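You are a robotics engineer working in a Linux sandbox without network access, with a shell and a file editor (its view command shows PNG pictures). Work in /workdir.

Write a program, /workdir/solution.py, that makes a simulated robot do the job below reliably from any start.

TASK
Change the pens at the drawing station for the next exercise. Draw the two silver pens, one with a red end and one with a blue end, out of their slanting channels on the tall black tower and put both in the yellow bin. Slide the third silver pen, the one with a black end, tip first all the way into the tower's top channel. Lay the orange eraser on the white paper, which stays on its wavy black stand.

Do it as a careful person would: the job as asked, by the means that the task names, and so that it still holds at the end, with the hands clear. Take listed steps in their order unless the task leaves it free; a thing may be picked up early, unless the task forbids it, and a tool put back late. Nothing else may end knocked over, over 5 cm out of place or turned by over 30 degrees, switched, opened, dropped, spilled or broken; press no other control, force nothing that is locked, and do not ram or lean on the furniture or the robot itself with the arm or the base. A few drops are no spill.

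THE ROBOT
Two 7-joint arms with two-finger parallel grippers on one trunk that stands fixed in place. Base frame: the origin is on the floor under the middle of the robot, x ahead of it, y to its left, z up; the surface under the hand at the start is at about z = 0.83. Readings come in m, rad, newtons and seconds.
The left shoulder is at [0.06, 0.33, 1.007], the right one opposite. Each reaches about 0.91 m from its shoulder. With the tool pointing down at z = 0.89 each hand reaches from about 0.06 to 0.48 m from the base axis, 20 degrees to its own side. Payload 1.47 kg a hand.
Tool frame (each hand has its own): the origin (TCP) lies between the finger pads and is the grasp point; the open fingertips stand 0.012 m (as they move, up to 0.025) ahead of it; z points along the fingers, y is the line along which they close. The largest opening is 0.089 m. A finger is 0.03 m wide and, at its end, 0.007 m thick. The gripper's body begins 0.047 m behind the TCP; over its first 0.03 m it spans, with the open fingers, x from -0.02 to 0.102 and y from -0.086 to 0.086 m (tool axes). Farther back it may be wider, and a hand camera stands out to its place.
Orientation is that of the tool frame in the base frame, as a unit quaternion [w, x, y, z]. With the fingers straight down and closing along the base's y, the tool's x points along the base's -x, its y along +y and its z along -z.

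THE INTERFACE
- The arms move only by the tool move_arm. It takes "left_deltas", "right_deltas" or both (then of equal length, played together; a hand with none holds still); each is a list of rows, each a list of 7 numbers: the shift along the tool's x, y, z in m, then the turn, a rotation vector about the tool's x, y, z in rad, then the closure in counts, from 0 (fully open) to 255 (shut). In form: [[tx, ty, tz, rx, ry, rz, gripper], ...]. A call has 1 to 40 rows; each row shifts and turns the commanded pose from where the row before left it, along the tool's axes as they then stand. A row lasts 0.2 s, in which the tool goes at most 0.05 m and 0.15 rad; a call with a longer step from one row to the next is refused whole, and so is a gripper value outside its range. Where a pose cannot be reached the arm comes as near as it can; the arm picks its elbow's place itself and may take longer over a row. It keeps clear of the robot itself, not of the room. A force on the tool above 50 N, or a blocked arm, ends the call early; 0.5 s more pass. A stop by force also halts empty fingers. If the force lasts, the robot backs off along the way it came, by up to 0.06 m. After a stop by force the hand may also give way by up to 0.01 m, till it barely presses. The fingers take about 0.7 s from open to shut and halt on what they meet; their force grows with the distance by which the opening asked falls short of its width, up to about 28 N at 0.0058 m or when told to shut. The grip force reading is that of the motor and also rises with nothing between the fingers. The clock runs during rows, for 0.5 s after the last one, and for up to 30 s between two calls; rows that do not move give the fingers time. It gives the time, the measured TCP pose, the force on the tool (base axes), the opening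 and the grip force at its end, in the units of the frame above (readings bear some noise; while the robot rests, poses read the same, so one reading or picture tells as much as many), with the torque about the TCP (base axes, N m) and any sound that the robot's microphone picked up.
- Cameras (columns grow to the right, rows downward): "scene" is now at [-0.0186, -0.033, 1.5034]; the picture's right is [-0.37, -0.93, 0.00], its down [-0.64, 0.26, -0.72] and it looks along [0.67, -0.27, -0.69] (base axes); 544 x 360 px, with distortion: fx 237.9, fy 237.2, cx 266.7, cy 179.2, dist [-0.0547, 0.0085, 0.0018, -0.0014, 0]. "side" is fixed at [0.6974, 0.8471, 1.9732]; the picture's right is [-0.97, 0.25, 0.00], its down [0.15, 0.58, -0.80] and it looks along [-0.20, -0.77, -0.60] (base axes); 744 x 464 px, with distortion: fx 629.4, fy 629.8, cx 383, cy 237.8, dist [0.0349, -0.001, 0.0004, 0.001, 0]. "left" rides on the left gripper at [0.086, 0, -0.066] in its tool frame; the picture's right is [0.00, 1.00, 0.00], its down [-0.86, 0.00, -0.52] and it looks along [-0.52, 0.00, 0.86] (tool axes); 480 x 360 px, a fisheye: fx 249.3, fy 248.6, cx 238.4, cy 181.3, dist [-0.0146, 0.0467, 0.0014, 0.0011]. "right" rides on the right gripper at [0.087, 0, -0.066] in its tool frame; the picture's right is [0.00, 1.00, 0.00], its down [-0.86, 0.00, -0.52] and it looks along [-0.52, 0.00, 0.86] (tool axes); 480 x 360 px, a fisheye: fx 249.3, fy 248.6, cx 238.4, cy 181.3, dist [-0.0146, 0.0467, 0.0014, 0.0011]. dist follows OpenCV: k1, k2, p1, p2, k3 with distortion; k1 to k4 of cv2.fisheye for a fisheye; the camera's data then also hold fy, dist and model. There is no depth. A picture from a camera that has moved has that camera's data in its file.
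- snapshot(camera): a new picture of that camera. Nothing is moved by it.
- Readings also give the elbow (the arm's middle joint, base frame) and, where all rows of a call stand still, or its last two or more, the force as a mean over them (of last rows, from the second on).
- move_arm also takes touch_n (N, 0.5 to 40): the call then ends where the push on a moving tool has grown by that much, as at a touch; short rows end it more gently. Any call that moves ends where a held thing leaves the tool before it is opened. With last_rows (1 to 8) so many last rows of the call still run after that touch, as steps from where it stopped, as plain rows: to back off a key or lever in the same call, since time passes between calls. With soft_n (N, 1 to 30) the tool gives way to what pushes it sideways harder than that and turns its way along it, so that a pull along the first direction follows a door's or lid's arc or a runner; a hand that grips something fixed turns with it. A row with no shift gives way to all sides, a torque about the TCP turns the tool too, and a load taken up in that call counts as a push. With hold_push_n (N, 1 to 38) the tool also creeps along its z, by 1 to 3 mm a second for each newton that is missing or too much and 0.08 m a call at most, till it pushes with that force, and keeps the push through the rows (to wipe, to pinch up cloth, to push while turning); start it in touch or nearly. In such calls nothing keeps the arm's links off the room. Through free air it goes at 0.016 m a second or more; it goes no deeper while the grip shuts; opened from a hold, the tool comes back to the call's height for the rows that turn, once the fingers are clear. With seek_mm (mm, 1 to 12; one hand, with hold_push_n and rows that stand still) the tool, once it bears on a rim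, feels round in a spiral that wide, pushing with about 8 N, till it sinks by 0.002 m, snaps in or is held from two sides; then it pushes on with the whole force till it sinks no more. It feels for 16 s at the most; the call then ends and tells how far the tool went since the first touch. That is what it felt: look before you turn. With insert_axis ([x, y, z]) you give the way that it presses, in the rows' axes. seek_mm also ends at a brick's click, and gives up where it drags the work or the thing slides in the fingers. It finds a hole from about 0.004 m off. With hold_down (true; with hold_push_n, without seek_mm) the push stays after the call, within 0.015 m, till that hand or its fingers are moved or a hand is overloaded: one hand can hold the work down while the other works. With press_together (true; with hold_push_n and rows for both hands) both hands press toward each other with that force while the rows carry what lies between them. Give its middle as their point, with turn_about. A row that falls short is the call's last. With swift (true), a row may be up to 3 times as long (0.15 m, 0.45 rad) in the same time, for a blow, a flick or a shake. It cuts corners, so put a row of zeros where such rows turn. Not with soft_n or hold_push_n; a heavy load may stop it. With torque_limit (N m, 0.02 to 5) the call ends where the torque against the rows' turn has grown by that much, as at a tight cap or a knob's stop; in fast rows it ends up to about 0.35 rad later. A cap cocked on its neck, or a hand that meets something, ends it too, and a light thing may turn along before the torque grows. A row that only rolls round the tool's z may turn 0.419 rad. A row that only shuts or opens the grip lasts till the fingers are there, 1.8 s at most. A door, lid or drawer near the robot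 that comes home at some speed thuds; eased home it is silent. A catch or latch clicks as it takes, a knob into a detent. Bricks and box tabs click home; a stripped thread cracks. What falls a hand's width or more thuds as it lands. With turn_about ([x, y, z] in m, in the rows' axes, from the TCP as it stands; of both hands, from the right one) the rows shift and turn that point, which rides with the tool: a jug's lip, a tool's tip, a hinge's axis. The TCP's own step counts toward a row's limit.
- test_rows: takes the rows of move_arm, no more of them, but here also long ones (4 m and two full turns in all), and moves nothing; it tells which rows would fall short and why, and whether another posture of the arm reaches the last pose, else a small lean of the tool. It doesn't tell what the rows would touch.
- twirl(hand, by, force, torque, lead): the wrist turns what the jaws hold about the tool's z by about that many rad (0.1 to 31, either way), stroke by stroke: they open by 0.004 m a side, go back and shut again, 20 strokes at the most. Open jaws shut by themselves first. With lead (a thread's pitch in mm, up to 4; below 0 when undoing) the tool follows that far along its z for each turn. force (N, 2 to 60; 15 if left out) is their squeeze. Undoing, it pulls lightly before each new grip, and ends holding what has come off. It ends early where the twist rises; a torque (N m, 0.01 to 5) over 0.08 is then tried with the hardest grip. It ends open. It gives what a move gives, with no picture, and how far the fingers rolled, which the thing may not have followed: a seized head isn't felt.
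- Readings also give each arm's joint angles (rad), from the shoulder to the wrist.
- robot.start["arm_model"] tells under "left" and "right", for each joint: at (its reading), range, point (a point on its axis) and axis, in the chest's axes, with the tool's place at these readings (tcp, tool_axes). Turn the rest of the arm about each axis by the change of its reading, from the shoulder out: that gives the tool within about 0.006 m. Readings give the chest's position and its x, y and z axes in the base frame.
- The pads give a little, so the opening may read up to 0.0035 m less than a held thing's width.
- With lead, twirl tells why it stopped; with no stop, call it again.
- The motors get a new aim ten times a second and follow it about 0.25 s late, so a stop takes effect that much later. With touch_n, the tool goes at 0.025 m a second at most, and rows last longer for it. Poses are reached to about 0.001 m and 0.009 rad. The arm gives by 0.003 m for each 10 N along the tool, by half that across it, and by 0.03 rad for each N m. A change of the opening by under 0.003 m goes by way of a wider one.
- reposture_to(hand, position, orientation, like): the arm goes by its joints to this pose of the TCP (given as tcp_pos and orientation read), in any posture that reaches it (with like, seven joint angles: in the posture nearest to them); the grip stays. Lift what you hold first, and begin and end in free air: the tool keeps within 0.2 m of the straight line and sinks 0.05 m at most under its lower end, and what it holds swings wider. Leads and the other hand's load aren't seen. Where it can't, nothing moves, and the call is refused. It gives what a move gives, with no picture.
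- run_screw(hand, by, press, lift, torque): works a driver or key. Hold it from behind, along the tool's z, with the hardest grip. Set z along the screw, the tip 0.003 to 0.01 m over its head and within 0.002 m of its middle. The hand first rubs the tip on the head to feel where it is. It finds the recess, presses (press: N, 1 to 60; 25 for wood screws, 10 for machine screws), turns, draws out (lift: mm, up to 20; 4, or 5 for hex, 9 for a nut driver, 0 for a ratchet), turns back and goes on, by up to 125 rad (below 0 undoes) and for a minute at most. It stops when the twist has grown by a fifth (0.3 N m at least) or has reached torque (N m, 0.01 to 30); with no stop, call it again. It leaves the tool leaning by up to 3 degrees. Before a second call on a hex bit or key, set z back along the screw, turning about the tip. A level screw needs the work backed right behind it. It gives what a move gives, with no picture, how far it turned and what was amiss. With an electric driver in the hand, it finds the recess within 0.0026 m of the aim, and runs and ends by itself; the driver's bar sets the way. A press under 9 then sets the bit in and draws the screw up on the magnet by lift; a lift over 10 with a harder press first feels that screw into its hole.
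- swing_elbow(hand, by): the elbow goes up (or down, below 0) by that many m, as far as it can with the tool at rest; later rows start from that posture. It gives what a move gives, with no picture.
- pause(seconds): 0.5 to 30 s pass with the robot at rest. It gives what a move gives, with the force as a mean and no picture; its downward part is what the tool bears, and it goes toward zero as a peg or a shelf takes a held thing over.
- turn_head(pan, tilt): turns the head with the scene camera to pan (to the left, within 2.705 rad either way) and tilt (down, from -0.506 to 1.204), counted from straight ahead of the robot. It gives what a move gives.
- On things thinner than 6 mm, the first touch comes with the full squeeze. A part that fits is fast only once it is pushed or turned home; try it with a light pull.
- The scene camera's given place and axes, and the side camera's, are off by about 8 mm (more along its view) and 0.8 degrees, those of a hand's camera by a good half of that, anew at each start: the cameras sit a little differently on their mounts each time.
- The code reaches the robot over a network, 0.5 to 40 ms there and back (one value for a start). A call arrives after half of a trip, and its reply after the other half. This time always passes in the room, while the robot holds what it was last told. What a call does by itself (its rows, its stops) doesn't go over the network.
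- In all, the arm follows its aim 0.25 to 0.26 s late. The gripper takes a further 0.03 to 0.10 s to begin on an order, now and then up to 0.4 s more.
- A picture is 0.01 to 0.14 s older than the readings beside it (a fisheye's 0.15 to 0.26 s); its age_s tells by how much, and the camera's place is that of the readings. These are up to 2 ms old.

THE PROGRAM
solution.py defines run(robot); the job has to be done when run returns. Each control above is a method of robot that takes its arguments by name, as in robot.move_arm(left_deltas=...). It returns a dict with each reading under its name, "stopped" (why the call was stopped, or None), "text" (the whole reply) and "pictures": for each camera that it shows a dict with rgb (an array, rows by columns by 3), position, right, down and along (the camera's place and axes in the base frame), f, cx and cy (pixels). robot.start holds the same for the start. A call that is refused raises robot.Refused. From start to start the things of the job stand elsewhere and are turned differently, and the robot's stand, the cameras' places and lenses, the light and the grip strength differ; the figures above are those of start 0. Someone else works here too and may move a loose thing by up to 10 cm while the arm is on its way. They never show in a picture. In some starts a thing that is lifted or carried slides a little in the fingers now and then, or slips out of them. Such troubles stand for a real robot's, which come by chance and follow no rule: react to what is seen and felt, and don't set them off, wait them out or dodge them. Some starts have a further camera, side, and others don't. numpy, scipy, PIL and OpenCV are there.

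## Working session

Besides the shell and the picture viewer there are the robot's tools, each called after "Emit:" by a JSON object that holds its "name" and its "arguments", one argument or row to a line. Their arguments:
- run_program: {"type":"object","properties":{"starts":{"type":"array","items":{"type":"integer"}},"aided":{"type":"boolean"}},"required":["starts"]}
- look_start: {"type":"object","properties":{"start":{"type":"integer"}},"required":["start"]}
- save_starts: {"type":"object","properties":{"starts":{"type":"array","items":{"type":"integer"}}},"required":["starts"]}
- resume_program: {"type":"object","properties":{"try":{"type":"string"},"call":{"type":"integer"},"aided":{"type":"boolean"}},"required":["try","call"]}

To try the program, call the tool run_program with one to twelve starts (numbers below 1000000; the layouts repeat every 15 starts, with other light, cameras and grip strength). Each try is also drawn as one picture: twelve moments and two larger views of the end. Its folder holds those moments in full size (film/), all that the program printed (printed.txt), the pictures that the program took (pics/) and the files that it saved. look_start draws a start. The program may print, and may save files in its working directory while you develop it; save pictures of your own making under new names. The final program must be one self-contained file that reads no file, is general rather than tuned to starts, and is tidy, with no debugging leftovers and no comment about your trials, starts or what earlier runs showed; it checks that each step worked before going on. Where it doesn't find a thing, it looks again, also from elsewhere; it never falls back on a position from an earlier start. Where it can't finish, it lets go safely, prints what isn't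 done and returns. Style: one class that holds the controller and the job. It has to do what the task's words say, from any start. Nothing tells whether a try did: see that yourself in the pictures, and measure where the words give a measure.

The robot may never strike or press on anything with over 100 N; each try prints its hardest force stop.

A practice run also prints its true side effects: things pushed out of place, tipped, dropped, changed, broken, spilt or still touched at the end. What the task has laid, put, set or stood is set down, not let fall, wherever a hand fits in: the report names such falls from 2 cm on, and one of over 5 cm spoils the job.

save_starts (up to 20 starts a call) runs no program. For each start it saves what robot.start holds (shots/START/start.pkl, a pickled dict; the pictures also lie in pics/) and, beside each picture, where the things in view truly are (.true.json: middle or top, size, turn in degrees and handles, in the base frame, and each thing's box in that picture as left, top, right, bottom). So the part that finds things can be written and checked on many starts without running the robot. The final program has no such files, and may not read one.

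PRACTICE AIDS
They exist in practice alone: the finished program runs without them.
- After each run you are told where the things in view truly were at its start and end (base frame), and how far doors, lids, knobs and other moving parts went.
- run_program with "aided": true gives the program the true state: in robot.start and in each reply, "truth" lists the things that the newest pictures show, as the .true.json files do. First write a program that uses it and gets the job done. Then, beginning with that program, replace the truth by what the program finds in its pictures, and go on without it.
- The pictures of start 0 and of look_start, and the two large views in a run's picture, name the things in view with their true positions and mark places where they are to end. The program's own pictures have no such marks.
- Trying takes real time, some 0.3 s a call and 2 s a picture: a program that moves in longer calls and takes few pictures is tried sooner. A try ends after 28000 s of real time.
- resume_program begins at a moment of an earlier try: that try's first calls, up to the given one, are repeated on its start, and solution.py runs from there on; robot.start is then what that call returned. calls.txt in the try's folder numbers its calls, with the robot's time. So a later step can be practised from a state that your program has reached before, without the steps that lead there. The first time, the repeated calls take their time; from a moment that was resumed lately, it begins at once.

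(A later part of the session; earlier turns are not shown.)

```bash
cd /workdir/dev; cat part2.py
```

```text
    # ------------------------------------------------------------------ the hand camera

    def look(self):
        """A picture taken at rest, with its colour cast taken out."""
        self.command("pause", seconds=0.5)
        return self.develop(self.robot.snapshot(camera="right")["pictures"]["right"])

    @staticmethod
    def develop(picture):
        rgb = picture["rgb"].astype(np.float32)
        grey = rgb.mean(axis=2)
        plain = (grey > 40) & (grey < 235) & (np.ptp(rgb, axis=2) < 0.35 * grey)
        if plain.any():
            rgb /= np.median(rgb[plain] / grey[plain, None], axis=0)
        red, green, blue = np.moveaxis(rgb, 2, 0)
        total = red + green + blue + 60
        axes = Rotation.from_matrix(np.c_[picture["right"], picture["down"], picture["along"]])
        return {"position": np.array(picture["position"]), "axes": axes.as_matrix(),
                "lens": np.array([[picture["f"], 0, picture["cx"]], [0, picture["fy"], picture["cy"]],
                                  [0, 0, 1]]),
                "dist": np.array(picture["dist"], float), "grey": grey, "white": rgb.min(axis=2),
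                "r": red, "g": green, "b": blue,
                "red": (red - green - np.abs(green - blue)) / total,
                "blue": (blue - np.maximum(red, green)) / total,
                "yellow": (green - blue - np.maximum(red - green, 0) / 2) / total,
                "orange": np.minimum(1.5 * (red - green) - 0.5 * (green - blue), 3 * (green - blue)) / total}

    def eye(self, view):
        """The camera's pose, corrected for how it sits on its mount."""
        return (view["position"] + view["axes"] @ self.mount[:3],
                view["axes"] @ Rotation.from_rotvec(self.mount[3:]).as_matrix())

    def project(self, view, points):
        position, axes = self.eye(view)
        local = (np.asarray(points) - position) @ axes
        radius = np.linalg.norm(local[..., :2], axis=-1) + 1e-12
        angle = np.arctan2(radius, local[..., 2])
        bent = angle * np.polyval([*view["dist"][::-1], 1], np.minimum(angle, 1.4) ** 2)
        return local[..., :2] * (bent / radius)[..., None] * np.diag(view["lens"])[:2] + view["lens"][:2, 2]

    def ray(self, view, pixel):
        flat = cv2.fisheye.undistortPoints(np.array([[pixel[:2]]], float), view["lens"], view["dist"])
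        position, axes = self.eye(view)
        return position, axes @ [*flat[0, 0], 1]

    def at_height(self, view, pixel, height):
        position, direction = self.ray(view, pixel)
        return position + direction * (height - position[2]) / direction[2]

    def sample(self, view, layer, points):
        """A layer of the picture where these points show in it; NaN where they don't."""
        pixels = self.project(view, points)
        return ndimage.map_coordinates(view[layer], [pixels[..., 1], pixels[..., 0]], order=1, cval=np.nan)

    @staticmethod
    def grid(centre, half_size, step, axes=np.eye(3)):
        """Points on a square in the x-y plane of some axes; the first index runs along y, the second along x."""
        x, y = np.meshgrid(*2 * [np.arange(-half_size, half_size + step / 2, step)])
        return np.stack([x, y, 0 * x], axis=-1) @ axes.T + centre

    @staticmethod
    def coloured_spots(view, colour):
        """Rows of (column, row, area) of the small red or blue patches in a picture."""
        tint = cv2.GaussianBlur(view[colour], (0, 0), 0.7)
        labels, _ = ndimage.label(tint > (0.07 if colour == "red" else 0.04))
        spots = []
        for number, box in enumerate(ndimage.find_objects(labels), 1):
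            values = tint[box] * (labels[box] == number)
            weights = np.clip(values / values.max() - 0.35, 0, 0.3) / 0.3
            if 4 <= weights.sum() <= 600:
                row, column = ndimage.center_of_mass(weights)
                spots.append((box[1].start + column, box[0].start + row, weights.sum()))
        return np.reshape(spots, (-1, 3))

    @staticmethod
    def bright_studs(view):
        """The middles of small bright discs on a dark ground."""
        grey = cv2.resize(view["grey"], None, fx=2, fy=2, interpolation=cv2.INTER_CUBIC)
        ground = ndimage.grey_opening(cv2.GaussianBlur(grey, (0, 0), 1), size=45)
        mask = ndimage.binary_fill_holes((grey > ground + 45) & (ground < 120))
        _, _, stats, middles = cv2.connectedComponentsWithStats(mask.astype(np.uint8))
        width, height, area = stats[:, 2:].T
        discs = ((area > 25) & (area < 1500) & (area > 0.55 * width * height)
                 & (np.maximum(width, height) < 2.2 * np.minimum(width, height)))
        return (middles[discs] - 0.5) / 2

    # ------------------------------------------------------------------ finding the tower

    def spot_pen_ends(self, view):
        """The red and blue end dots, one over the other: (place of the upper, {channel: (colour, pixel)})."""
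        best, best_area = None, 0
        spots = {colour: self.coloured_spots(view, colour) for colour in ("red", "blue")}
        height = self.table + TOWER_ORIGIN_HEIGHT
        for upper, lower in itertools.permutations(spots):
            for high, low in itertools.product(spots[upper], spots[lower]):
                place = self.at_height(view, high, height)
                under = self.at_height(view, low, height + CHANNELS["middle"][0][2])
                sight = place - self.eye(view)[0]
                size = np.sqrt(max(high[2], low[2])) * np.linalg.norm(sight) / view["lens"][0, 0]
                area = high[2] * low[2]
                if (sight @ view["axes"][:, 2] > 0 and np.linalg.norm(sight) < 0.6 and 0.004 < size < 0.016
                        and np.linalg.norm((place - under)[:2]) < 0.025 and area > best_area):
                    best, best_area = (place, {"top": (upper, high[:2]), "middle": (lower, low[:2])}), area
        return best

    def fit_tower(self, sightings):
        """Fit the tower's pose and the camera's mount to sightings (view, tower point, pixel).

        A pen has some play across its channel, so each end dot gets an offset of its own.
        Returns the largest error in pixels.
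        """
        def errors(values):
            self.mount = values[:6].copy()
            self.tower = values[6:9].copy(), self.turn("z", np.degrees(values[9]))
            misses = []
            for view, point, pixel in sightings:
                play = sum(offset for offset, (seat, _) in zip(values[10:], CHANNELS.values()) if point is seat)
                misses.append(self.project(view, self.by_tower(*point + [0, play, 0])) - pixel)
            return np.r_[np.ravel(misses) / 0.35, values[:6] / 0.005, values[9] / 0.3, values[10:] / 0.002]

        guess = np.r_[self.mount, self.tower[0], np.radians(self.bearing(self.tower[1][:, 0])), 0, 0]
        fit = least_squares(errors, guess, x_scale=0.001)
        return 0.35 * np.abs(errors(fit.x)[:2 * len(sightings)]).max()

    def spot_screws(self, view, gate, yaws):
        """Sightings of the screws on the tower's side, for the best of some further turns of the tower."""
        studs = self.bright_studs(view)
        best, best_miss = [], np.inf
        for yaw in yaws if len(studs) else ():
            pixels = self.project(view, self.tower[0] + TOWER_SCREWS @ (self.turn("z", yaw) @ self.tower[1]).T)
            misses = np.linalg.norm(pixels[:, None] - studs, axis=2)
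            total = np.minimum(misses.min(axis=1), gate).sum()
            if total < best_miss:
                best_miss = total
                best = [(view, screw, studs[miss.argmin()])
                        for screw, miss in zip(TOWER_SCREWS, misses) if miss.min() < gate]
        return best

    def measure_tower(self, shift):
        """Look at the tower from in front, at a slant and from the side; tells whether the views agree."""
        sightings = []
        for offset, yaw, lean in (((-0.11, 0.025, -0.02), -15, 55), ((-0.06, 0.095, -0.04), -45, 63)):
            self.reach(self.by_tower(*offset + shift), self.tower[1] @ self.downward(yaw, lean))
            view = self.look()
            ends = self.spot_pen_ends(view)
            if ends is None:
                return False
            self.tower = ends[0], self.tower[1]
            self.pens_in_tower = {f"{colour} pen": channel for channel, (colour, _) in ends[1].items()}
            sightings += [(view, CHANNELS[channel][0], pixel) for channel, (_, pixel) in ends[1].items()]
        self.fit_tower(sightings)
        screws = self.spot_screws(view, 12, range(-25, 26))
        if len(screws) < 2 or self.fit_tower(sightings + screws) > 2:
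            return False
        self.reach(self.by_tower(*(-0.03, 0.08, -0.01) + shift), self.channel_pose("top")[1])
        side_screws = self.spot_screws(self.look(), 30, [0])
        return bool(side_screws) and self.fit_tower(sightings + screws + side_screws) < 2

    def find_tower(self):
        self.reach(np.array([0.33, -0.30, max(1.28, self.pose()[0][2])]), self.downward(0))
        looks = [(0.36, -0.30, -25), (0.34, -0.42, -10), (0.36, -0.18, -10), (0.30, -0.45, -45), (0.30, -0.15, 20)]
        shifts = [(0, 0, 0), (-0.015, 0.01, 0.012), (-0.02, 0.015, -0.012)]
        for (x, y, yaw), shift in zip(2 * looks, itertools.cycle(shifts)):
            self.mount, self.tower = np.zeros(6), None
            self.reach(np.array([x, y, self.table + 0.47]), self.downward(yaw, 57))
            ends = self.spot_pen_ends(self.look())
            if ends is not None:
                self.tower = ends[0], np.eye(3)
                if self.measure_tower(np.array(shift)):
                    self.table = self.tower[0][2] - TOWER_ORIGIN_HEIGHT
                    return
        self.tower = None
        raise RuntimeError("the tower with its two pens was not found")

    # ------------------------------------------------------------------ finding the other things

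    def spot_bin(self, view):
        """The bin's pose, from fitting its outline to the yellow in a picture."""
        eye, step = self.eye(view)[0], 0.003
        grid = self.grid(np.r_[eye[:2], self.table], 0.6, step)
        tint, pixels = self.sample(view, "yellow", grid), self.project(view, grid)
        if self.cargo:
            tint[np.abs(pixels[..., 0] - view["lens"][0, 2]) < 36] = np.nan
        labels, count = ndimage.label(ndimage.binary_opening(tint > 0.09, iterations=2))
        sizes = np.bincount(labels.ravel())[1:]
        if count == 0 or sizes.max() * step ** 2 < (0.005 if self.cargo else 0.012):
            return None
        patches = np.isin(labels, 1 + np.flatnonzero(sizes > 0.1 * sizes.max()))
        yellow = ndimage.binary_fill_holes((tint > 0.09) & ndimage.binary_dilation(patches, iterations=3))
        maybe_hidden = (self.sample(view, "grey", grid) < 55) | (pixels[..., 1] > 320)
        against = np.nan_to_num(np.clip((0.07 - tint) / 0.03, 0, 1)) * np.where(maybe_hidden, 0.2, 1)
        votes = np.where(yellow, 1, -against).astype(np.float32)
        x, y, high, low = BIN_SIZE
        floor = np.array([(x, y, 0), (-x, y, 0), (-x, -y, 0), (x, -y, 0)])
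        faces = np.array([floor] + [[a, b, b + UP * height, a + UP * height] for a, b, height
                                    in zip(floor, np.roll(floor, -1, axis=0), (high, high, high, low))])

        def agreement(values):
            corners = faces @ self.turn("z", values[2]).T + [*values[:2], self.table]
            shadow = eye[:2] + (corners - eye)[..., :2] * (self.table - eye[2]) / (corners - eye)[..., 2:]
            outline = np.zeros(votes.shape, np.uint8)
            for face in (shadow - grid[0, 0, :2]) / step:
                cv2.fillConvexPoly(outline, np.round(16 * face).astype(np.int32), 1, shift=4)
            return cv2.mean(votes, outline)[0] * cv2.countNonZero(outline) / yellow.sum()

        def climb(values, strides):
            score = agreement(values)
            for stride in strides:
                moves = np.vstack([np.eye(3), -np.eye(3)]) * [stride, stride, 400 * stride]
                while True:
                    scores = [agreement(values + move) for move in moves]
                    if max(scores) <= score:
                        break
                    score, values = max(scores), values + moves[np.argmax(scores)]
            return score, values

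        middle = eye[:2] + (grid[yellow].mean(axis=0) - eye)[:2] * (1 - high / 2 / (eye[2] - self.table))
        rough = sorted((climb(np.r_[middle, yaw], (0.02, 0.008)) for yaw in range(0, 360, 30)), key=lambda fit: -fit[0])
        fits = [climb(values + [0, 0, flip], (0.004, 0.002, 0.001)) for _, values in rough[:2] for flip in (0, 180)]
        score, values = max(fits, key=lambda fit: fit[0])
        return (np.r_[values[:2], self.table], self.downward(values[2])) if score > 0.75 else None

    def head_dots(self, view, name, centre, radius, axes=np.eye(3)):
        """(place, contrast) of what looks like the dot on a pen's head, in a plane round a centre.

        A dot is darker than a ring round it on all sides, and is tinted against all of that ring.
        """
        grid = self.grid(centre, radius, 0.001, axes)
        middle = np.log(cv2.GaussianBlur(np.dstack([self.sample(view, layer, grid) for layer in "rgb"]),
                                         (0, 0), 1) + 15)
        ring = np.array([np.roll(middle, (round(6.5 * np.cos(angle)), round(6.5 * np.sin(angle))), (0, 1))
                         for angle in np.arange(8) * np.pi / 4])
        red, green, blue = np.moveaxis(np.nan_to_num(middle - ring), 3, 0)
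        darkness = -green.mean(axis=0)
        contrast = darkness - 3 * green.std(axis=0)
        tints = {"red pen": red - green - 0.055 - 0.06 * darkness, "blue pen": blue - red - 0.025 - 0.04 * darkness}
        fits = green.max(axis=0) < -0.17
        if name in tints:
            tint = tints[name].mean(axis=0) - tints[name].std(axis=0)
            fits &= tint > 0
            contrast = np.minimum(contrast + 2.5 * tint, 2 * darkness)
        elif name == "black pen":
            untinted = np.maximum(*(tint.mean(axis=0) for tint in tints.values())) < 0
            fits = (green.max(axis=0) < -0.22) & untinted & (middle[..., 1] + darkness > np.log(80))
        peaks = np.argwhere(fits & (contrast == ndimage.maximum_filter(contrast, 9)) & (contrast > 0.1))
        dots = []
        for row, column in sorted(peaks, key=lambda peak: -contrast[tuple(peak)])[:20]:
            window = np.s_[max(row - 4, 0):row + 5, max(column - 4, 0):column + 5]
            weights = np.maximum(darkness[window] - darkness[row, column] / 2, 0)
            dots.append((np.tensordot(weights, grid[window]) / weights.sum(), contrast[row, column]))
        return dots

    def shaft_scores(self, view, dot, axes, yaws):
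        """For each direction from a head's dot: (how well a shaft shows there, how sharp its edges are).

        A shaft is a bright ridge between dark flanks on plain ground, and it stops at the pen's ends.
        """
        along = np.r_[np.linspace(-0.05, -0.028, 8), np.linspace(0.018, 0.112, 24), np.linspace(0.168, 0.19, 8)]
        x, y = np.meshgrid(along, np.linspace(-0.027, 0.027, 37), indexing="ij")
        strip = np.stack([x, y, np.full_like(x, 0.008)], axis=-1)
        grey = self.sample(view, "grey", np.array([dot + strip @ (axes @ self.turn("z", yaw)).T for yaw in yaws]))
        profiles = np.median(np.log(grey + 15).reshape(len(yaws), 5, 8, -1), axis=2)
        middle = profiles[..., 9:28]
        flanks = np.maximum(np.minimum.accumulate(middle, axis=2),
                            np.minimum.accumulate(middle[..., ::-1], axis=2)[..., ::-1])
        ridges = np.nan_to_num((middle - flanks)[..., 5:14].max(axis=2))
        ridge = (ridges[:, 1:4].min(axis=1) + np.median(ridges[:, 1:4], axis=1)) / 2 - ridges[:, ::4].max(axis=1)
        slopes = np.nan_to_num(np.diff(profiles[:, 1:4], axis=2), nan=0.1)
        sides = np.abs([slopes[..., :7], slopes[..., -7:]]).mean(axis=(2, 3))
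        clutter = 0.02 + sides.min(axis=0) + 0.3 * sides.max(axis=0)
        return np.sqrt(np.maximum(ridge, 0)) / clutter, (slopes[..., 9:27].mean(axis=1) ** 2).sum(axis=1)

    def spot_pen(self, view, name, plane, radius):
        """The pose of a pen that lies in the x-y plane of a pose, with its head within a radius."""
        centre, axes = plane
        best, best_score = None, 4
        yaws = np.arange(0, 360, 2.5)
        for dot, contrast in self.head_dots(view, name, centre + PEN_DOT[2] * axes[:, 2], radius, axes):
            scores = self.shaft_scores(view, dot, axes, yaws)[0] * np.sqrt(min(contrast, 0.7))
            if scores.max() > best_score:
                best, best_score = (dot, yaws[scores.argmax()]), scores.max()
        if best is None:
            return None
        dot, yaws = best[0], best[1] + np.arange(-5, 5.1, 0.25)
        axes = axes @ self.turn("z", yaws[self.shaft_scores(view, dot, axes, yaws)[1].argmax()])
        return dot - axes @ PEN_DOT, axes

    def triangulate(self, name, sightings):
        """A thing's pose in space, from pairs (the camera's place, the pose that the thing seems to have)."""
        mark = -ERASER_SIZE[2] / 2 * UP if name == "eraser" else PEN_DOT
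        eyes = np.array([eye for eye, _ in sightings])
        rays = np.array([centre + axes @ mark for _, (centre, axes) in sightings]) - eyes
        rays /= np.linalg.norm(rays, axis=1, keepdims=True)
        across = np.eye(3) - rays[:, :, None] * rays[:, None]
        point = np.linalg.solve(across.sum(axis=0), np.einsum("nij,nj->i", across, eyes))
        seeming = np.array([axes[:, 0] for _, (_, axes) in sightings])
        along = seeming[0]
        if name != "eraser":
            along = np.linalg.svd(np.cross(rays, seeming))[2][-1]
            along *= np.sign(along @ seeming[0])
            if (seeming @ seeming[0]).min() < 0.7:
                return None
        slope = np.degrees(np.arcsin(along[2]))
        lift = point[2] + mark[2] - self.size_of(name)[2] / 2 - self.table
        rests = lift > -0.012 and -0.025 < lift + min(0, 0.15 * along[2]) < 0.05
        miss = np.linalg.norm(np.einsum("nij,nj->ni", across, point - eyes), axis=1).max()
        if miss > 0.004 or not (rests or self.is_on_stand(point)):
            return None
        if abs(slope) < 6 and lift < 0.012:
            slope, point = 0, point - lift * UP
        axes = self.downward(self.bearing(along), slope)
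        return point - axes @ mark, axes

    def spot_eraser(self, view, centre, radius):
        """The pose of the eraser, if it lies at the height of a centre and within a radius of it."""
        step = 0.001
        grid = self.grid(centre + UP * ERASER_SIZE[2] / 2, radius, step)
        orange = cv2.GaussianBlur(np.nan_to_num(self.sample(view, "orange", grid)), (0, 0), 1.5)
        best, best_miss = None, 1
        for level in (0.04, 0.07, 0.11):
            mask = cv2.morphologyEx((orange > level).astype(np.uint8), cv2.MORPH_CLOSE, np.ones((5, 5)))
            for contour in cv2.findContours(mask, cv2.RETR_EXTERNAL, cv2.CHAIN_APPROX_NONE)[0]:
                middle, sides, angle = cv2.minAreaRect(contour)
                length, width = step * max(sides), step * min(sides)
                fill = cv2.contourArea(contour) / max(sides[0] * sides[1], 1)
                miss = max(abs(length - ERASER_SLEEVE) / 0.012, abs(width - ERASER_SIZE[1]) / 0.012, (1 - fill) / 0.3)
                if miss < best_miss and np.percentile(cv2.getRectSubPix(orange, (13, 13), middle), 75) > 0.11:
                    best, best_miss = (middle, angle + 90 * (sides[1] > sides[0])), miss
        if best is None:
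            return None
        return grid[0, 0] + np.r_[step * np.array(best[0]), -ERASER_SIZE[2] / 2], self.downward(best[1])

    def spot_paper(self, view):
        """The pose of the paper: a white patch of its size at the stand's height."""
        step = 0.003
        grid = self.grid(np.r_[self.eye(view)[0][:2], self.table + PAPER_HEIGHT], 0.6, step)
        white = ndimage.grey_closing(np.nan_to_num(self.sample(view, "white", grid)), size=3)
        best, best_miss = None, 1
        for level in range(100, 250, 8):
            mask = cv2.morphologyEx((white > level).astype(np.uint8), cv2.MORPH_OPEN, np.ones((9, 9)))
            for contour in cv2.findContours(mask, cv2.RETR_EXTERNAL, cv2.CHAIN_APPROX_SIMPLE)[0]:
                middle, sides, angle = cv2.minAreaRect(contour)
                fill = cv2.contourArea(contour) / max(sides[0] * sides[1], 1)
                miss = max(*np.abs(step * np.sort(sides) - PAPER_SIZE) / 0.05, (1 - fill) / 0.2)
                if miss < best_miss:
                    best, best_miss = (middle, angle + 90 * (sides[0] > sides[1])), miss
        return best and (grid[0, 0] + step * np.r_[best[0], 0], self.downward(best[1]))

    def spot_pen_in_hand(self):
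        """Measure a pen held by its shaft, from its rings and its dot; tells which pen it is, if it sits well."""
        view, (position, axes) = self.look(), self.pose()
        eye = (self.eye(view)[0] - position) @ axes
        name, depth, step = self.cargo["name"], self.cargo["pose"][0][2], 0.0002
        x, y = np.meshgrid(np.arange(0.05, 0.115, step), np.linspace(-0.004, 0.004, 9), indexing="ij")
        top = np.stack([x, y, np.full_like(x, depth - PEN_SHAFT / 2)], axis=-1)
        grey = np.log(self.sample(view, "grey", position + top @ axes.T) + 15)
        lines = np.minimum(np.roll(grey, 9, axis=0), np.roll(grey, -9, axis=0)) - grey
        gap = round(PEN_RING_GAP / 2 / step)
        pairs = np.nan_to_num(np.minimum(np.roll(lines, gap, axis=0), np.roll(lines, -gap, axis=0))).mean(axis=1)
        if pairs.max() < 0.15:
            return None
        end = top[pairs.argmax(), 4, 0] - PEN_RINGS
        expected = np.array([end + PEN_HEAD / 2, 0, depth - PEN_HEAD / 2])
        dots = [(contrast, pen, (dot - position) @ axes) for pen in PENS
                for dot, contrast in self.head_dots(view, pen, position + axes @ expected, 0.025, axes)
                if abs((dot - position) @ axes[:, 1]) < 0.005 and contrast > 0.3]
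        if dots:
            _, name, dot = max(dots, key=lambda dot: dot[0])
            depth = eye[2] + (dot - eye)[2] * (expected - eye)[0] / (dot - eye)[0] + PEN_HEAD / 2
        self.cargo["pose"] = np.array([end + PEN_LENGTH / 2, 0, depth]), self.cargo["pose"][1]
        return name
```

```bash
cd /workdir/dev; cat part3.py
```

```text
    def spot(self, view, name, plane=None, radius=None):
        """Note where a thing is, if it shows in this picture within the station; tells whether it does."""
        if name == "bin":
            place = self.spot_bin(view)
        elif name == "paper":
            place = self.spot_paper(view)
        elif name == "eraser":
            place = self.spot_eraser(view, plane[0], radius)
        else:
            place = self.spot_pen(view, name, plane, radius)
        if place is None:
            return False
        offset = ((place[0] - self.tower[0]) @ self.tower[1])[:2]
        # Glare can make the pens in the bin seem black, so the rest of the table is searched first.
        doubtful = name == "black pen" and not self.vain_searches and self.is_inside_bin(place)
        if doubtful or (offset != np.clip(offset, *STATION)).any():
            return False
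        self.places[name] = place
        return True

    def level_plane(self, name, point, height=0.0):
        """The plane in which a thing lies at a height over the table, round a point."""
        return np.r_[point[:2], self.table + height + self.size_of(name)[2] / 2], self.downward(0)

    def confirm(self, view, name):
        """Look at a loose thing from either side as well, for it may lie on something or lean on it."""
        place, (position, hand) = self.places.pop(name), self.pose()
        sightings = [(self.eye(view)[0], place)]
        for side in (0.07, -0.07):
            pose = position + side * place[1][:, 1], hand
            if self.margin([pose]) > 0.005:
                self.travel(*pose)
                view = self.look()
                if self.spot(view, name, (place[0], self.downward(0)), 0.13):
                    sightings.append((self.eye(view)[0], self.places.pop(name)))
        for count in (3, 2):
            for chosen in itertools.combinations(sightings, count):
                place = self.triangulate(name, chosen)
                if place:
                    self.places[name] = place
                    return True
        return False

    def spot_loose(self, view, name, point):
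        """Whether a loose thing shows on the table round a point or on the stand, also from either side."""
        if self.spot(view, name, self.level_plane(name, point), 0.35):
            return self.confirm(view, name)
        if "paper" in self.places:
            if self.spot(view, name, self.level_plane(name, self.places["paper"][0], PAPER_HEIGHT), 0.2):
                if self.is_on_stand(self.places[name][0]):
                    return self.confirm(view, name)
                del self.places[name]
        return False

    def spot_neighbours(self, view, name):
        centre = self.places[name][0]
        for other in LOOSE:
            if other != name and other not in self.pens_in_tower:
                self.spot(view, other, self.level_plane(other, centre), 0.16)
                if other in self.places and np.linalg.norm((self.places[other][0] - centre)[:2]) < 0.008:
                    del self.places[other]

    def spot_again(self, view, name):
        """Note where a thing shows in a close look; a pen that has stayed put needs no test of its colour."""
        centre, axes = self.places[name]
        place = name in PENS and self.spot_pen(view, None, (centre + PEN_DOT[0] * axes[:, 0], axes), 0.018)
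        if place:
            self.places[name] = place
        return bool(place) or self.spot(view, name, (centre, axes), 0.18)

    def look_at(self, target, slant=0, distance=0.4):
        """A picture of a target along a line that slants outward, or as near to that as there is room for."""
        yaw = self.bearing(target - SHOULDER) / 2
        poses = []
        for more, farther, lead in itertools.product(range(0, 40, 8), (0, 0.06), (19, 12, 5)):
            eye = target - (distance + farther) * self.downward(yaw, slant + more)[:, 2]
            axes = self.downward(yaw, slant + more + lead)
            poses.append((eye - axes @ CAMERA, axes))
        self.travel(*max(poses, key=lambda pose: min(self.margin([pose]), 0.02) - 0.3 * self.cramp(*pose)))
        return self.look()

    def find(self, name):
        """Look for a thing where it was last seen, then all over the table; returns the picture."""
        if name in self.places:
            self.leads[name] = self.places[name][0]
        lead = self.leads.get(name, self.by_tower(*FIRST_LOOKS.get(name, OPEN_TABLE), 0))
        points = [(self.by_tower(x, y, 0), slant) for x, y, slant in SEARCH_POINTS]
        points.sort(key=lambda point: np.linalg.norm((point[0] - lead)[:2]))
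        height, first_slant = (PAPER_HEIGHT, 19) if name == "paper" else (0, 0)
        for point, slant in [(lead, first_slant)] + points:
            view = self.look_at(np.r_[point[:2], self.table + height],
                                slant + (0, 12, -9)[self.vain_searches % 3], (0.4, 0.34)[self.vain_searches % 2])
            if self.spot(view, name) if name in FIRST_LOOKS else self.spot_loose(view, name, point):
                return view
        if name in LOOSE:
            self.places.pop(name, None)
        self.vain_searches += 1
        raise RuntimeError(f"the {name} was not found")

    def has_moved(self, name, before, tolerance):
        (old, old_axes), (new, new_axes) = before, self.places[name]
        turned = abs(self.nearest_angle(self.bearing(new_axes[:, 0]) - self.bearing(old_axes[:, 0]), 0))
        if name not in PENS:
            turned = min(turned, 180 - turned)
        return np.linalg.norm(new - old) > tolerance or turned > 600 * tolerance

    # ------------------------------------------------------------------ picking up and setting down

    @staticmethod
    def fingertip_drop(axes, opening, normal=UP):
        """How far the lowest corner of a finger is below the TCP."""
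        return np.abs(normal @ axes) @ [0.015, opening / 2 + 0.007, FINGERTIP]

    def grasps(self, name, opening, wanted_lean):
        """Options (cost, hand pose, the thing's pose in the tool's axes) to grip a thing that lies."""
        centre, axes = self.places[name]
        if name == "eraser":
            holds = [(abs(x) * 150, x, flip) for x in (0, 0.012, -0.012) for flip in (0, 180)]
        else:
            holds = [(0, PEN_SHAFT_GRIP - PEN_LENGTH / 2, 0)]
            holds += [(4 + abs(x) * 20, x, flip) for x in (0, 0.02, -0.02, 0.04, -0.04) for flip in (0, 180)]
        options = []
        for (cost, x, flip), lean, roll in itertools.product(holds, (0, 10, 20, 32, -10, -20, -32), (0, 10, -10)):
            hand = axes @ self.turn("z", flip) @ self.turn("x", roll) @ self.turn("y", lean)
            underside = centre + axes @ (x, 0, self.size_of(name)[2] / 2 - 0.0015)
            position = centre + x * axes[:, 0]
            for ground, normal in ((underside, -axes[:, 2]), ((self.table + 0.0015) * UP, UP)):
                lack = self.fingertip_drop(hand, opening, normal) - (position - ground) @ normal
                position = position + hand[:, 2] * max(lack, 0) / (hand[:, 2] @ normal)
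            cost += abs(lean - wanted_lean) / 8 + abs(roll) / 5 + self.winding(position, hand) / 180
            cost += 4 * (name != "eraser" and lean != 0)
            if hand[2, 2] < -0.6:
                held = (centre - position) @ hand, self.turn("y", -lean) @ self.turn("z", flip)
                options.append((cost, (position, hand), held))
        return options

    def pressing_pose(self, point, yaw, roll):
        """The pose in which the lowest edge of the shut fingers is at a point."""
        hand = self.downward(yaw, 0, roll)
        return point - hand @ (0, -0.007 * np.sign(hand[2, 1].round(3)), FINGERTIP), hand

    def presses(self, name):
        """Options (cost, hand pose, point, yaw, roll) to press the shut fingers on a thing."""
        centre, axes = self.places[name]
        top = -self.size_of(name)[2] / 2
        if name == "eraser":
            contacts = [(abs(x) * 150, (x, 0, top)) for x in (0, 0.012, -0.012)]
        else:
            contacts = [(abs(y) * 150, PEN_DOT + (0, y, 0)) for y in (0, 0.005, -0.005)]
            contacts += [(2, (x, 0, top)) for x in (0, 0.04, -0.04)]
        rolls = (0, 12, -12, 20, -20, 28, -28, 38, -38, 48, -48, 60, -60)
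        options = []
        for (cost, contact), turn, roll in itertools.product(contacts, range(0, 360, 30), rolls):
            point, yaw = centre + axes @ contact, self.bearing(axes[:, 0]) + turn
            pose = self.pressing_pose(point, yaw, roll)
            options.append((cost + abs(roll) / 15 + 40 * point[2] + self.winding(*pose) / 180, pose, point, yaw, roll))
        return options

    def plan_drag(self, name, opening):
        """The hand's poses at both ends of a stroke that draws a thing to where it can be gripped."""
        centre, axes = self.places[name]
        grasps = [option[1] for option in sorted(self.grasps(name, opening, 0), key=lambda option: option[0])[:36]]
        presses = self.rank(self.presses(name), 0.001, True, [name], -0.002)[:24]

        def merit(shift):
            """Loose things may be pushed along, so the room to them counts for less."""
            shifted = [(position + shift, hand) for position, hand in grasps]
            fixed, every = (max((self.margin([pose], opening, but) for pose in shifted), default=0)
                            for but in (LOOSE, [name]))
            astray = np.linalg.norm((centre + shift - self.by_tower(*OPEN_TABLE, 0))[:2])
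            return 2 * min(fixed, 0.004) + min(every, 0.008) - 0.1 * astray

        for shift in sorted(self.shifts((0.015, 0.035, 0.07)), key=merit, reverse=True):
            for (_, start, point, yaw, roll), share in itertools.product(presses, (1, 0.3)):
                position, hand = end = self.pressing_pose(point + shift, yaw, share * roll)
                load = {"name": name, "pose": ((centre + shift - position) @ hand, hand.T @ axes)}
                way = self.path(start, end, 0, 0.012) + self.path(end, self.approach(*end, True)[1], 0, 0.03)
                if self.margin([end], 0.001, LOOSE, load) > -0.002 and self.margin(way, 0.001, LOOSE) > -0.002:
                    return start, end
        raise RuntimeError(f"there is no room to draw the {name} clear")

    def drag_clear(self, name, opening):
        """Press the shut fingers on a thing that cannot be gripped and draw it toward free room."""
        self.rise()
        (position, hand), (goal, last_hand) = self.plan_drag(name, opening)
        overhead, near, _ = self.approach(position + 0.008 * UP, hand, True)
        self.grip(0)
        self.travel(*overhead)
        self.move(*near, step=0.02)
        if self.move(position + 0.008 * UP, hand, touch_n=5):
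            self.move(position - 0.012 * UP, hand, touch_n=3)
            self.move(goal + self.pose()[0] - position, last_hand, step=0.006,
                      hold_push_n=4, insert_axis=(-hand[2]).tolist())
        self.move(self.pose()[0] + 0.01 * UP, step=0.01)
        self.back_away(0.1)
        self.find("bin")
        self.spot_neighbours(self.find(name), name)

    def line_up(self, name, opening, wanted_lean):
        """Bring the open hand near a thing till a close look finds it as expected; returns the grasp."""
        for _ in range(6):
            planned = self.places[name]
            options = self.rank(self.grasps(name, opening, wanted_lean), opening, True, [name], 0)
            if not options:
                self.drag_clear(name, opening)
                continue
            overhead, near, _ = self.approach(*options[0][1], True)
            self.grip(opening)
            self.travel(*overhead)
            self.move(*near, step=0.02)
            view = self.look()
            self.spot_neighbours(view, name)
            if not self.spot_again(view, name):
                self.find(name)
            elif not self.has_moved(name, planned, 0.02):
                options = self.rank(self.grasps(name, opening, wanted_lean), opening, True, [name], -0.002)
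                if options and np.linalg.norm(options[0][1][1] - near[1]) < 0.4:
                    return options[0][1:]
            elif name in PENS or self.is_on_stand(planned[0]):
                self.find(name)
        raise RuntimeError(f"the hand cannot be lined up with the {name}")

    def pick_up(self, name, toward, wanted_lean=0):
        """Grip a thing that lies and bring it up to the carrying height, on its way toward a point."""
        opening, least, most = (0.044, 0.008, 0.026) if name == "eraser" else (0.028, 0.012, 0.018)
        if name not in self.places:
            self.find(name)
        (position, axes), held = self.line_up(name, opening, wanted_lean)
        place = self.places[name]
        self.move(position - 0.06 * axes[:, 2], axes, step=0.015)
        self.move(position, axes, touch_n=6)
        if self.touched():
            self.back_away(0.0015)
        if np.linalg.norm(self.pose()[0] - position) < 0.008:
            self.grip(0)
        if self.holds() and least < self.state["right_gripper_width"] < most:
            square = name in PENS and abs(place[1][2, 0]) < 0.01 and held[1][0, 0] > 0.999 and held[0][0] > 0.03
            self.cargo = {"name": name, "pose": held, "fit for the channel": square}
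            if not square or self.spot_pen_in_hand():
                del self.places[name]
                self.back_away(0.03)
                self.check_cargo()
                self.rise(toward)
                self.check_cargo()
                return
            self.cargo = None
        self.grip(opening)
        self.back_away(0.05)
        self.find(name)
        if not self.has_moved(name, place, 0.008):
            self.drag_clear(name, opening)
        raise RuntimeError(f"the fingers did not get the {name} as planned")

    def resting_pose(self, spot, axes):
        """The hand's pose with its load over a spot in these axes and its fingertips at the spot's height."""
        centre, held = self.cargo["pose"]
        hand = axes @ held.T
        return np.r_[(spot - hand @ centre)[:2], spot[2] + self.fingertip_drop(hand, 0.02)], hand

    def set_down(self, pose, touch, doubt):
        """Lower the load till it touches and let go, unless it touches too early; tells whether it let go."""
        overhead, near, (position, axes) = self.approach(*pose, False)
        self.move(*overhead, step=0.02)
        self.move(*near, step=0.02)
        self.check_cargo()
        self.move(position - doubt * UP, axes, touch_n=touch)
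        released = self.holds() and self.pose()[0][2] < position[2] + max(doubt, 0.025)
        if released:
            if self.touched():
                self.move(self.pose()[0] + 0.001 * UP)
            self.grip(self.state["right_gripper_width"] + 0.012)
            self.leads[self.cargo["name"]] = self.load_centre()
            self.cargo = None
        self.move(self.pose()[0] + 0.03 * UP, step=0.01)
        self.move(np.r_[self.pose()[0][:2], overhead[0][2]], step=0.025)
        self.check_cargo()
        return released

    def lay_aside(self):
        """Set the load down on a free part of the table, turned so that it is easy to pick up again."""
        options = []
        for x, y, yaw in itertools.product((0, -0.04, -0.08), (0, 0.06, 0.12, 0.2), range(-90, 181, 30)):
            spot = np.r_[self.by_tower(MID_TABLE[0] + x, MID_TABLE[1] + y, 0)[:2], self.table]
            axes = self.downward(yaw)
            room = self.margin([(spot + axes @ (PEN_SHAFT_GRIP - PEN_LENGTH / 2, 0, -0.05), axes)], 0.05)
            cost = 10 * np.hypot(x, y) + abs(yaw - 45) / 30 + 400 * max(0, 0.02 - room)
            options.append((cost, self.resting_pose(spot, axes)))
        pose = self.best_option(options, 0.07)[1]
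        self.travel(*self.approach(*pose, False)[0])
        if not self.set_down(pose, 4, 0.004):
            raise RuntimeError("the table is not free there")

    def let_go(self):
        """Put down whatever is still held: on a free part of the table, or else on what is below."""
        try:
            self.check_cargo()
            if self.cargo:
                self.lay_aside()
        except (RuntimeError, self.robot.Refused) as trouble:
            print("Setback:", trouble)
            if self.holds():
                self.move(np.r_[self.pose()[0][:2], self.table], touch_n=4)
                self.grip(self.state["right_gripper_width"] + 0.012)
                self.rise()
            self.cargo = None

    # ------------------------------------------------------------------ the channels

    def draw_out(self, name):
        """Grip a pen's head from the side and draw it out along its channel."""
        seat, axes = self.channel_pose(self.pens_in_tower[name])
        grasp = seat + axes @ (-0.001, 0.001, -0.007)
        self.grip(0.034)
        self.travel(grasp + axes @ (-0.004, 0, -0.06), axes)
        self.move(grasp + axes @ (-0.004, 0, 0), axes, touch_n=6)
        self.move(grasp, axes, touch_n=4)
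        if np.linalg.norm(self.pose()[0] - grasp) < 0.005:
            self.grip(0)
        if self.holds() and 0.016 < self.state["right_gripper_width"] < 0.025:
            self.cargo = {"name": name, "pose": (np.array([0.001 + PEN_LENGTH / 2, 0, 0.007]), np.eye(3))}
            if self.move(grasp - 0.015 * axes[:, 0], axes, touch_n=15):
                self.move(grasp - 0.185 * axes[:, 0], axes, step=0.015)
            if self.holds() and (grasp - self.pose()[0]) @ axes[:, 0] > 0.16:
                del self.pens_in_tower[name]
                return
        self.leave_channel()
        self.push_home(name)
        raise RuntimeError(f"the {name} did not come out with the fingers")

    def leave_channel(self):
        self.cargo = None
        self.grip(0.04)
        self.back_away(0.06)

    def slide_in(self, name):
        """Guide the held pen into the top channel as far as the fingers can go, and let go of it."""
        seat, axes = self.channel_pose("top")
        self.travel(seat + axes @ (-0.165, 0.003, -0.017), axes)
        held = self.spot_pen_in_hand()
        self.check_cargo()
        if held is None:
            raise RuntimeError(f"the {name} does not sit well in the fingers")
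        if held != name:
            self.cargo["name"] = held
            self.put_in_bin(0)
            raise RuntimeError(f"the {held} was taken for the {name}")
        centre = self.cargo["pose"][0]
        at_mouth = CHANNEL_MOUTH - centre[0] - PEN_LENGTH / 2
        for side in (0, 0.006, -0.006):
            line = seat + axes @ (0, 0.003, side - centre[2])
            outside = line + (at_mouth - 0.02) * axes[:, 0]
            self.move(outside, axes, step=0.015)
            self.settle(outside, axes)
            self.check_cargo()
            for _ in range(5):
                self.move(line, axes, touch_n=6)
                depth = (self.pose()[0] - seat) @ axes[:, 0]
                if depth > -0.008 or not self.holds():
                    self.pens_in_tower[name] = "top"
                    self.leave_channel()
                    return
                if depth < at_mouth + 0.01:
                    break
                self.command("pause", seconds=0.5)
                line += axes @ np.clip(0.0005 * (self.state["right_wrist_force"] @ axes) * (0, 1, 1), -0.003, 0.003)
                self.move(line + (depth - 0.002) * axes[:, 0], axes)
            self.move(line + (at_mouth - 0.02) * axes[:, 0], axes, step=0.01)
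        raise RuntimeError(f"the {name} does not go into the channel")

    def push_home(self, name):
        """Push a pen in with the side of the fingers; tells whether it was felt to stop at its seat."""
        seat, axes = self.channel_pose(self.pens_in_tower[name])
        self.grip(0.008)
        behind = seat + axes @ (-0.125, -0.015, -0.007)
        self.travel(behind - 0.05 * axes[:, 2], axes)
        self.move(behind, axes, touch_n=6)
        for force in (5, 12):
            self.move(seat + axes @ (-0.005, 0, -0.007), axes, touch_n=force)
            short = (seat - self.pose()[0]) @ axes[:, 0] - 0.015
            if not self.touched() or short < 0.003:
                break
        if not self.touched():
            del self.pens_in_tower[name]
            self.leads[name] = seat - 0.1 * axes[:, 0]
        home = self.touched() and short < 0.003
        self.move(self.pose()[0] - 0.012 * axes[:, 0], axes, step=0.01)
        self.back_away(0.07)
        return home

    def is_seen_home(self, name):
        """Whether the dot on the side of a pen's head shows where it belongs in the top channel."""
        seat, axes = self.channel_pose("top")
        dot = seat + axes @ (PEN_HEAD / 2, 0, -PEN_HEAD / 2)
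        for offset in ((-0.045, 0, -0.07), (-0.03, 0.02, -0.08), (-0.06, -0.02, -0.06)):
            self.travel(seat + axes @ offset, axes)
            if any(np.linalg.norm(place - dot) < 0.006 for place, _ in self.head_dots(self.look(), name, dot, 0.02, axes)):
                return True
        return False

    # ------------------------------------------------------------------ the bin and the paper

    def bin_options(self, side):
        """Options (cost, pose) to lay the held pen along the bin, if possible clear of the pens in it."""
        centre, axes = self.places["bin"]
        options = []
        for flip, lean, aside, ahead in itertools.product((0, 180), (0, -8), (1, 0, -1), (0.013, -0.013)):
            lengthwise = axes @ self.turn("z", flip)
            spot = centre + BIN_FLOOR * UP + 0.017 * aside * axes[:, 1] + ahead * lengthwise[:, 0]
            roll = -14 * aside * (lengthwise[:, 1] @ axes[:, 1])
            pose = self.resting_pose(spot, lengthwise @ self.turn("x", roll) @ self.turn("y", lean))
            cost = 3 * abs(aside - side) + abs(lean) / 16 + (ahead < 0) + self.winding(*pose) / 45
            options.append((cost + 300 * max(0, -self.margin([pose], 0.028)), pose))
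        return options

    def put_in_bin(self, side):
        for _ in range(4):
            planned = self.places["bin"]
            pose = self.best_option(self.bin_options(side), 0.028, LOOSE)[1]
            self.travel(*self.approach(*pose, False)[0])
            if not self.spot(self.look(), "bin") or self.has_moved("bin", planned, 0.015):
                self.find("bin")
                continue
            self.places["bin"] = planned
            if self.set_down(pose, 5, 0.003):
                return
            side = 0
        raise RuntimeError("the pen does not go down into the bin")

    def is_inside_bin(self, pen):
        if "bin" not in self.places:
            return False
        (centre, axes), (middle, bin_axes) = pen, self.places["bin"]
        ends = (centre + np.outer((-0.08, 0.08), axes[:, 0]) - middle) @ bin_axes
        return (np.abs(ends) < np.array(BIN_SIZE[:3]) + 0.002).all()

    def is_seen_in_bin(self, name):
        """Whether the dot on a pen's head shows on the floor of the bin, and no end of it outside."""
        view = self.find("bin")
        centre, axes = self.places["bin"]
        for shift in (0.05, -0.05, None):
            if self.spot(view, name, self.level_plane(name, centre), 0.15):
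                return self.is_inside_bin(self.places[name])
            for dot, contrast in self.head_dots(view, name, centre + (BIN_FLOOR + PEN_HEAD) * UP, 0.15):
                if contrast > 0.25 and (np.abs((dot - centre) @ axes)[:2] < BIN_SIZE[:2]).all():
                    return True
            if shift:
                view = self.look_at(centre + shift * axes[:, 0], distance=0.33)
        return False

    def paper_options(self, leans):
        """Options (cost, pose, lean) for the hand over the near half of the paper."""
        centre = self.places["paper"][0]
        heading = self.bearing(centre - SHOULDER)
        spot = centre - 0.035 * self.turn("z", heading)[:, 0]
        return [(abs(lean) / 8 + abs(yaw) / 180, (spot + FINGERTIP * UP, self.downward(heading + yaw, lean)), lean)
                for lean in leans for yaw in range(-150, 181, 30)]

    def is_seen_on_paper(self):
        view = self.find("paper")
        for slant in (6, 29, None):
            centre, axes = self.places["paper"]
            place = self.spot_eraser(view, centre + UP * ERASER_SIZE[2] / 2, 0.2)
            if place and (np.abs((place[0] - centre) @ axes)[:2] < np.array(PAPER_SIZE) / 2 - 0.03).all():
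                return True
            if slant:
                view = self.look_at(centre, slant, 0.3)
        return False

    # ------------------------------------------------------------------ the job

    def clear_pen(self, name):
        """Bring the red or the blue pen into the bin, from its channel or from where it has fallen."""
        if name in self.pens_in_tower:
            self.find("bin")
            self.draw_out(name)
        elif self.is_seen_in_bin(name):
            return
        else:
            self.find(name)
            if self.is_inside_bin(self.places[name]):
                return
            self.pick_up(name, self.by_tower(*MID_TABLE, 0))
        self.put_in_bin(1 if name == "red pen" else -1)
        if not self.is_seen_in_bin(name):
            raise RuntimeError(f"the {name} does not show in the bin")

    def load_pen(self, name):
        """Bring the black pen all the way into the top channel."""
        if name not in self.pens_in_tower:
            if "top" in self.pens_in_tower.values():
                raise RuntimeError("the top channel is not free")
            for _ in range(3):
                self.pick_up(name, self.by_tower(*MID_TABLE, 0))
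                if self.cargo["fit for the channel"]:
                    break
                self.lay_aside()
            else:
                raise RuntimeError(f"the {name} cannot be gripped behind its middle")
            self.slide_in(name)
        if not (self.push_home(name) and self.is_seen_home(name)):
            raise RuntimeError(f"the {name} is not all the way in the channel")

    def lay_eraser(self, name):
        """Lay the eraser on the paper, gripped at the lean with which the arm gets there."""
        if name in self.places or name not in self.leads:
            self.find("paper")
        elif self.is_seen_on_paper():
            return
        lean = self.best_option(self.paper_options((0, 10, 20)), 0.03, ["paper"])[2]
        self.pick_up(name, self.places["paper"][0], lean)
        options = [(cost, self.resting_pose(position - FINGERTIP * UP, axes))
                   for cost, (position, axes), _ in self.paper_options((0, 8, -8, 16, -16))]
        pose = self.best_option(options, 0.03, ["paper"])[1]
        self.travel(*self.approach(*pose, False)[0])
        if not self.set_down(pose, 2, 0.035):
            raise RuntimeError("the eraser touched something above the paper")
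        if not self.is_seen_on_paper():
            raise RuntimeError("the eraser does not show on the paper")

    def survey(self):
        """Find what the hand has to keep clear of."""
        view = self.find("paper")
        for loose in ("black pen", "eraser"):
            self.spot(view, loose, self.level_plane(loose, self.by_tower(*OPEN_TABLE, 0)), 0.3)
        self.find("bin")

    def attempt(self, times, step, *names):
        """Try a step till it works; gives up sooner on a thing that is nowhere to be found."""
        self.vain_searches = 0
        for _ in range(times):
            try:
                step(*names)
                return True
            except (RuntimeError, self.robot.Refused) as trouble:
                print("Setback:", trouble)
                self.let_go()
            if self.vain_searches >= SEARCHES:
                break
        return False

    def run(self):
        steps = [(self.clear_pen, "red pen", "the red pen is not in the bin"),
                 (self.clear_pen, "blue pen", "the blue pen is not in the bin"),
                 (self.load_pen, "black pen", "the black pen is not all the way in the top channel"),
                 (self.lay_eraser, "eraser", "the eraser is not on the paper")]
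        ready = self.attempt(3, self.find_tower)
        if ready:
            self.attempt(3, self.survey)
        undone = [failure for step, name, failure in steps
                  if not (ready and self.attempt(ATTEMPTS, step, name))]
        self.attempt(1, self.rise)
        print("Not done: " + "; ".join(undone) if undone else "The job is done.")


def run(robot):
    PenChanger(robot).run()
```

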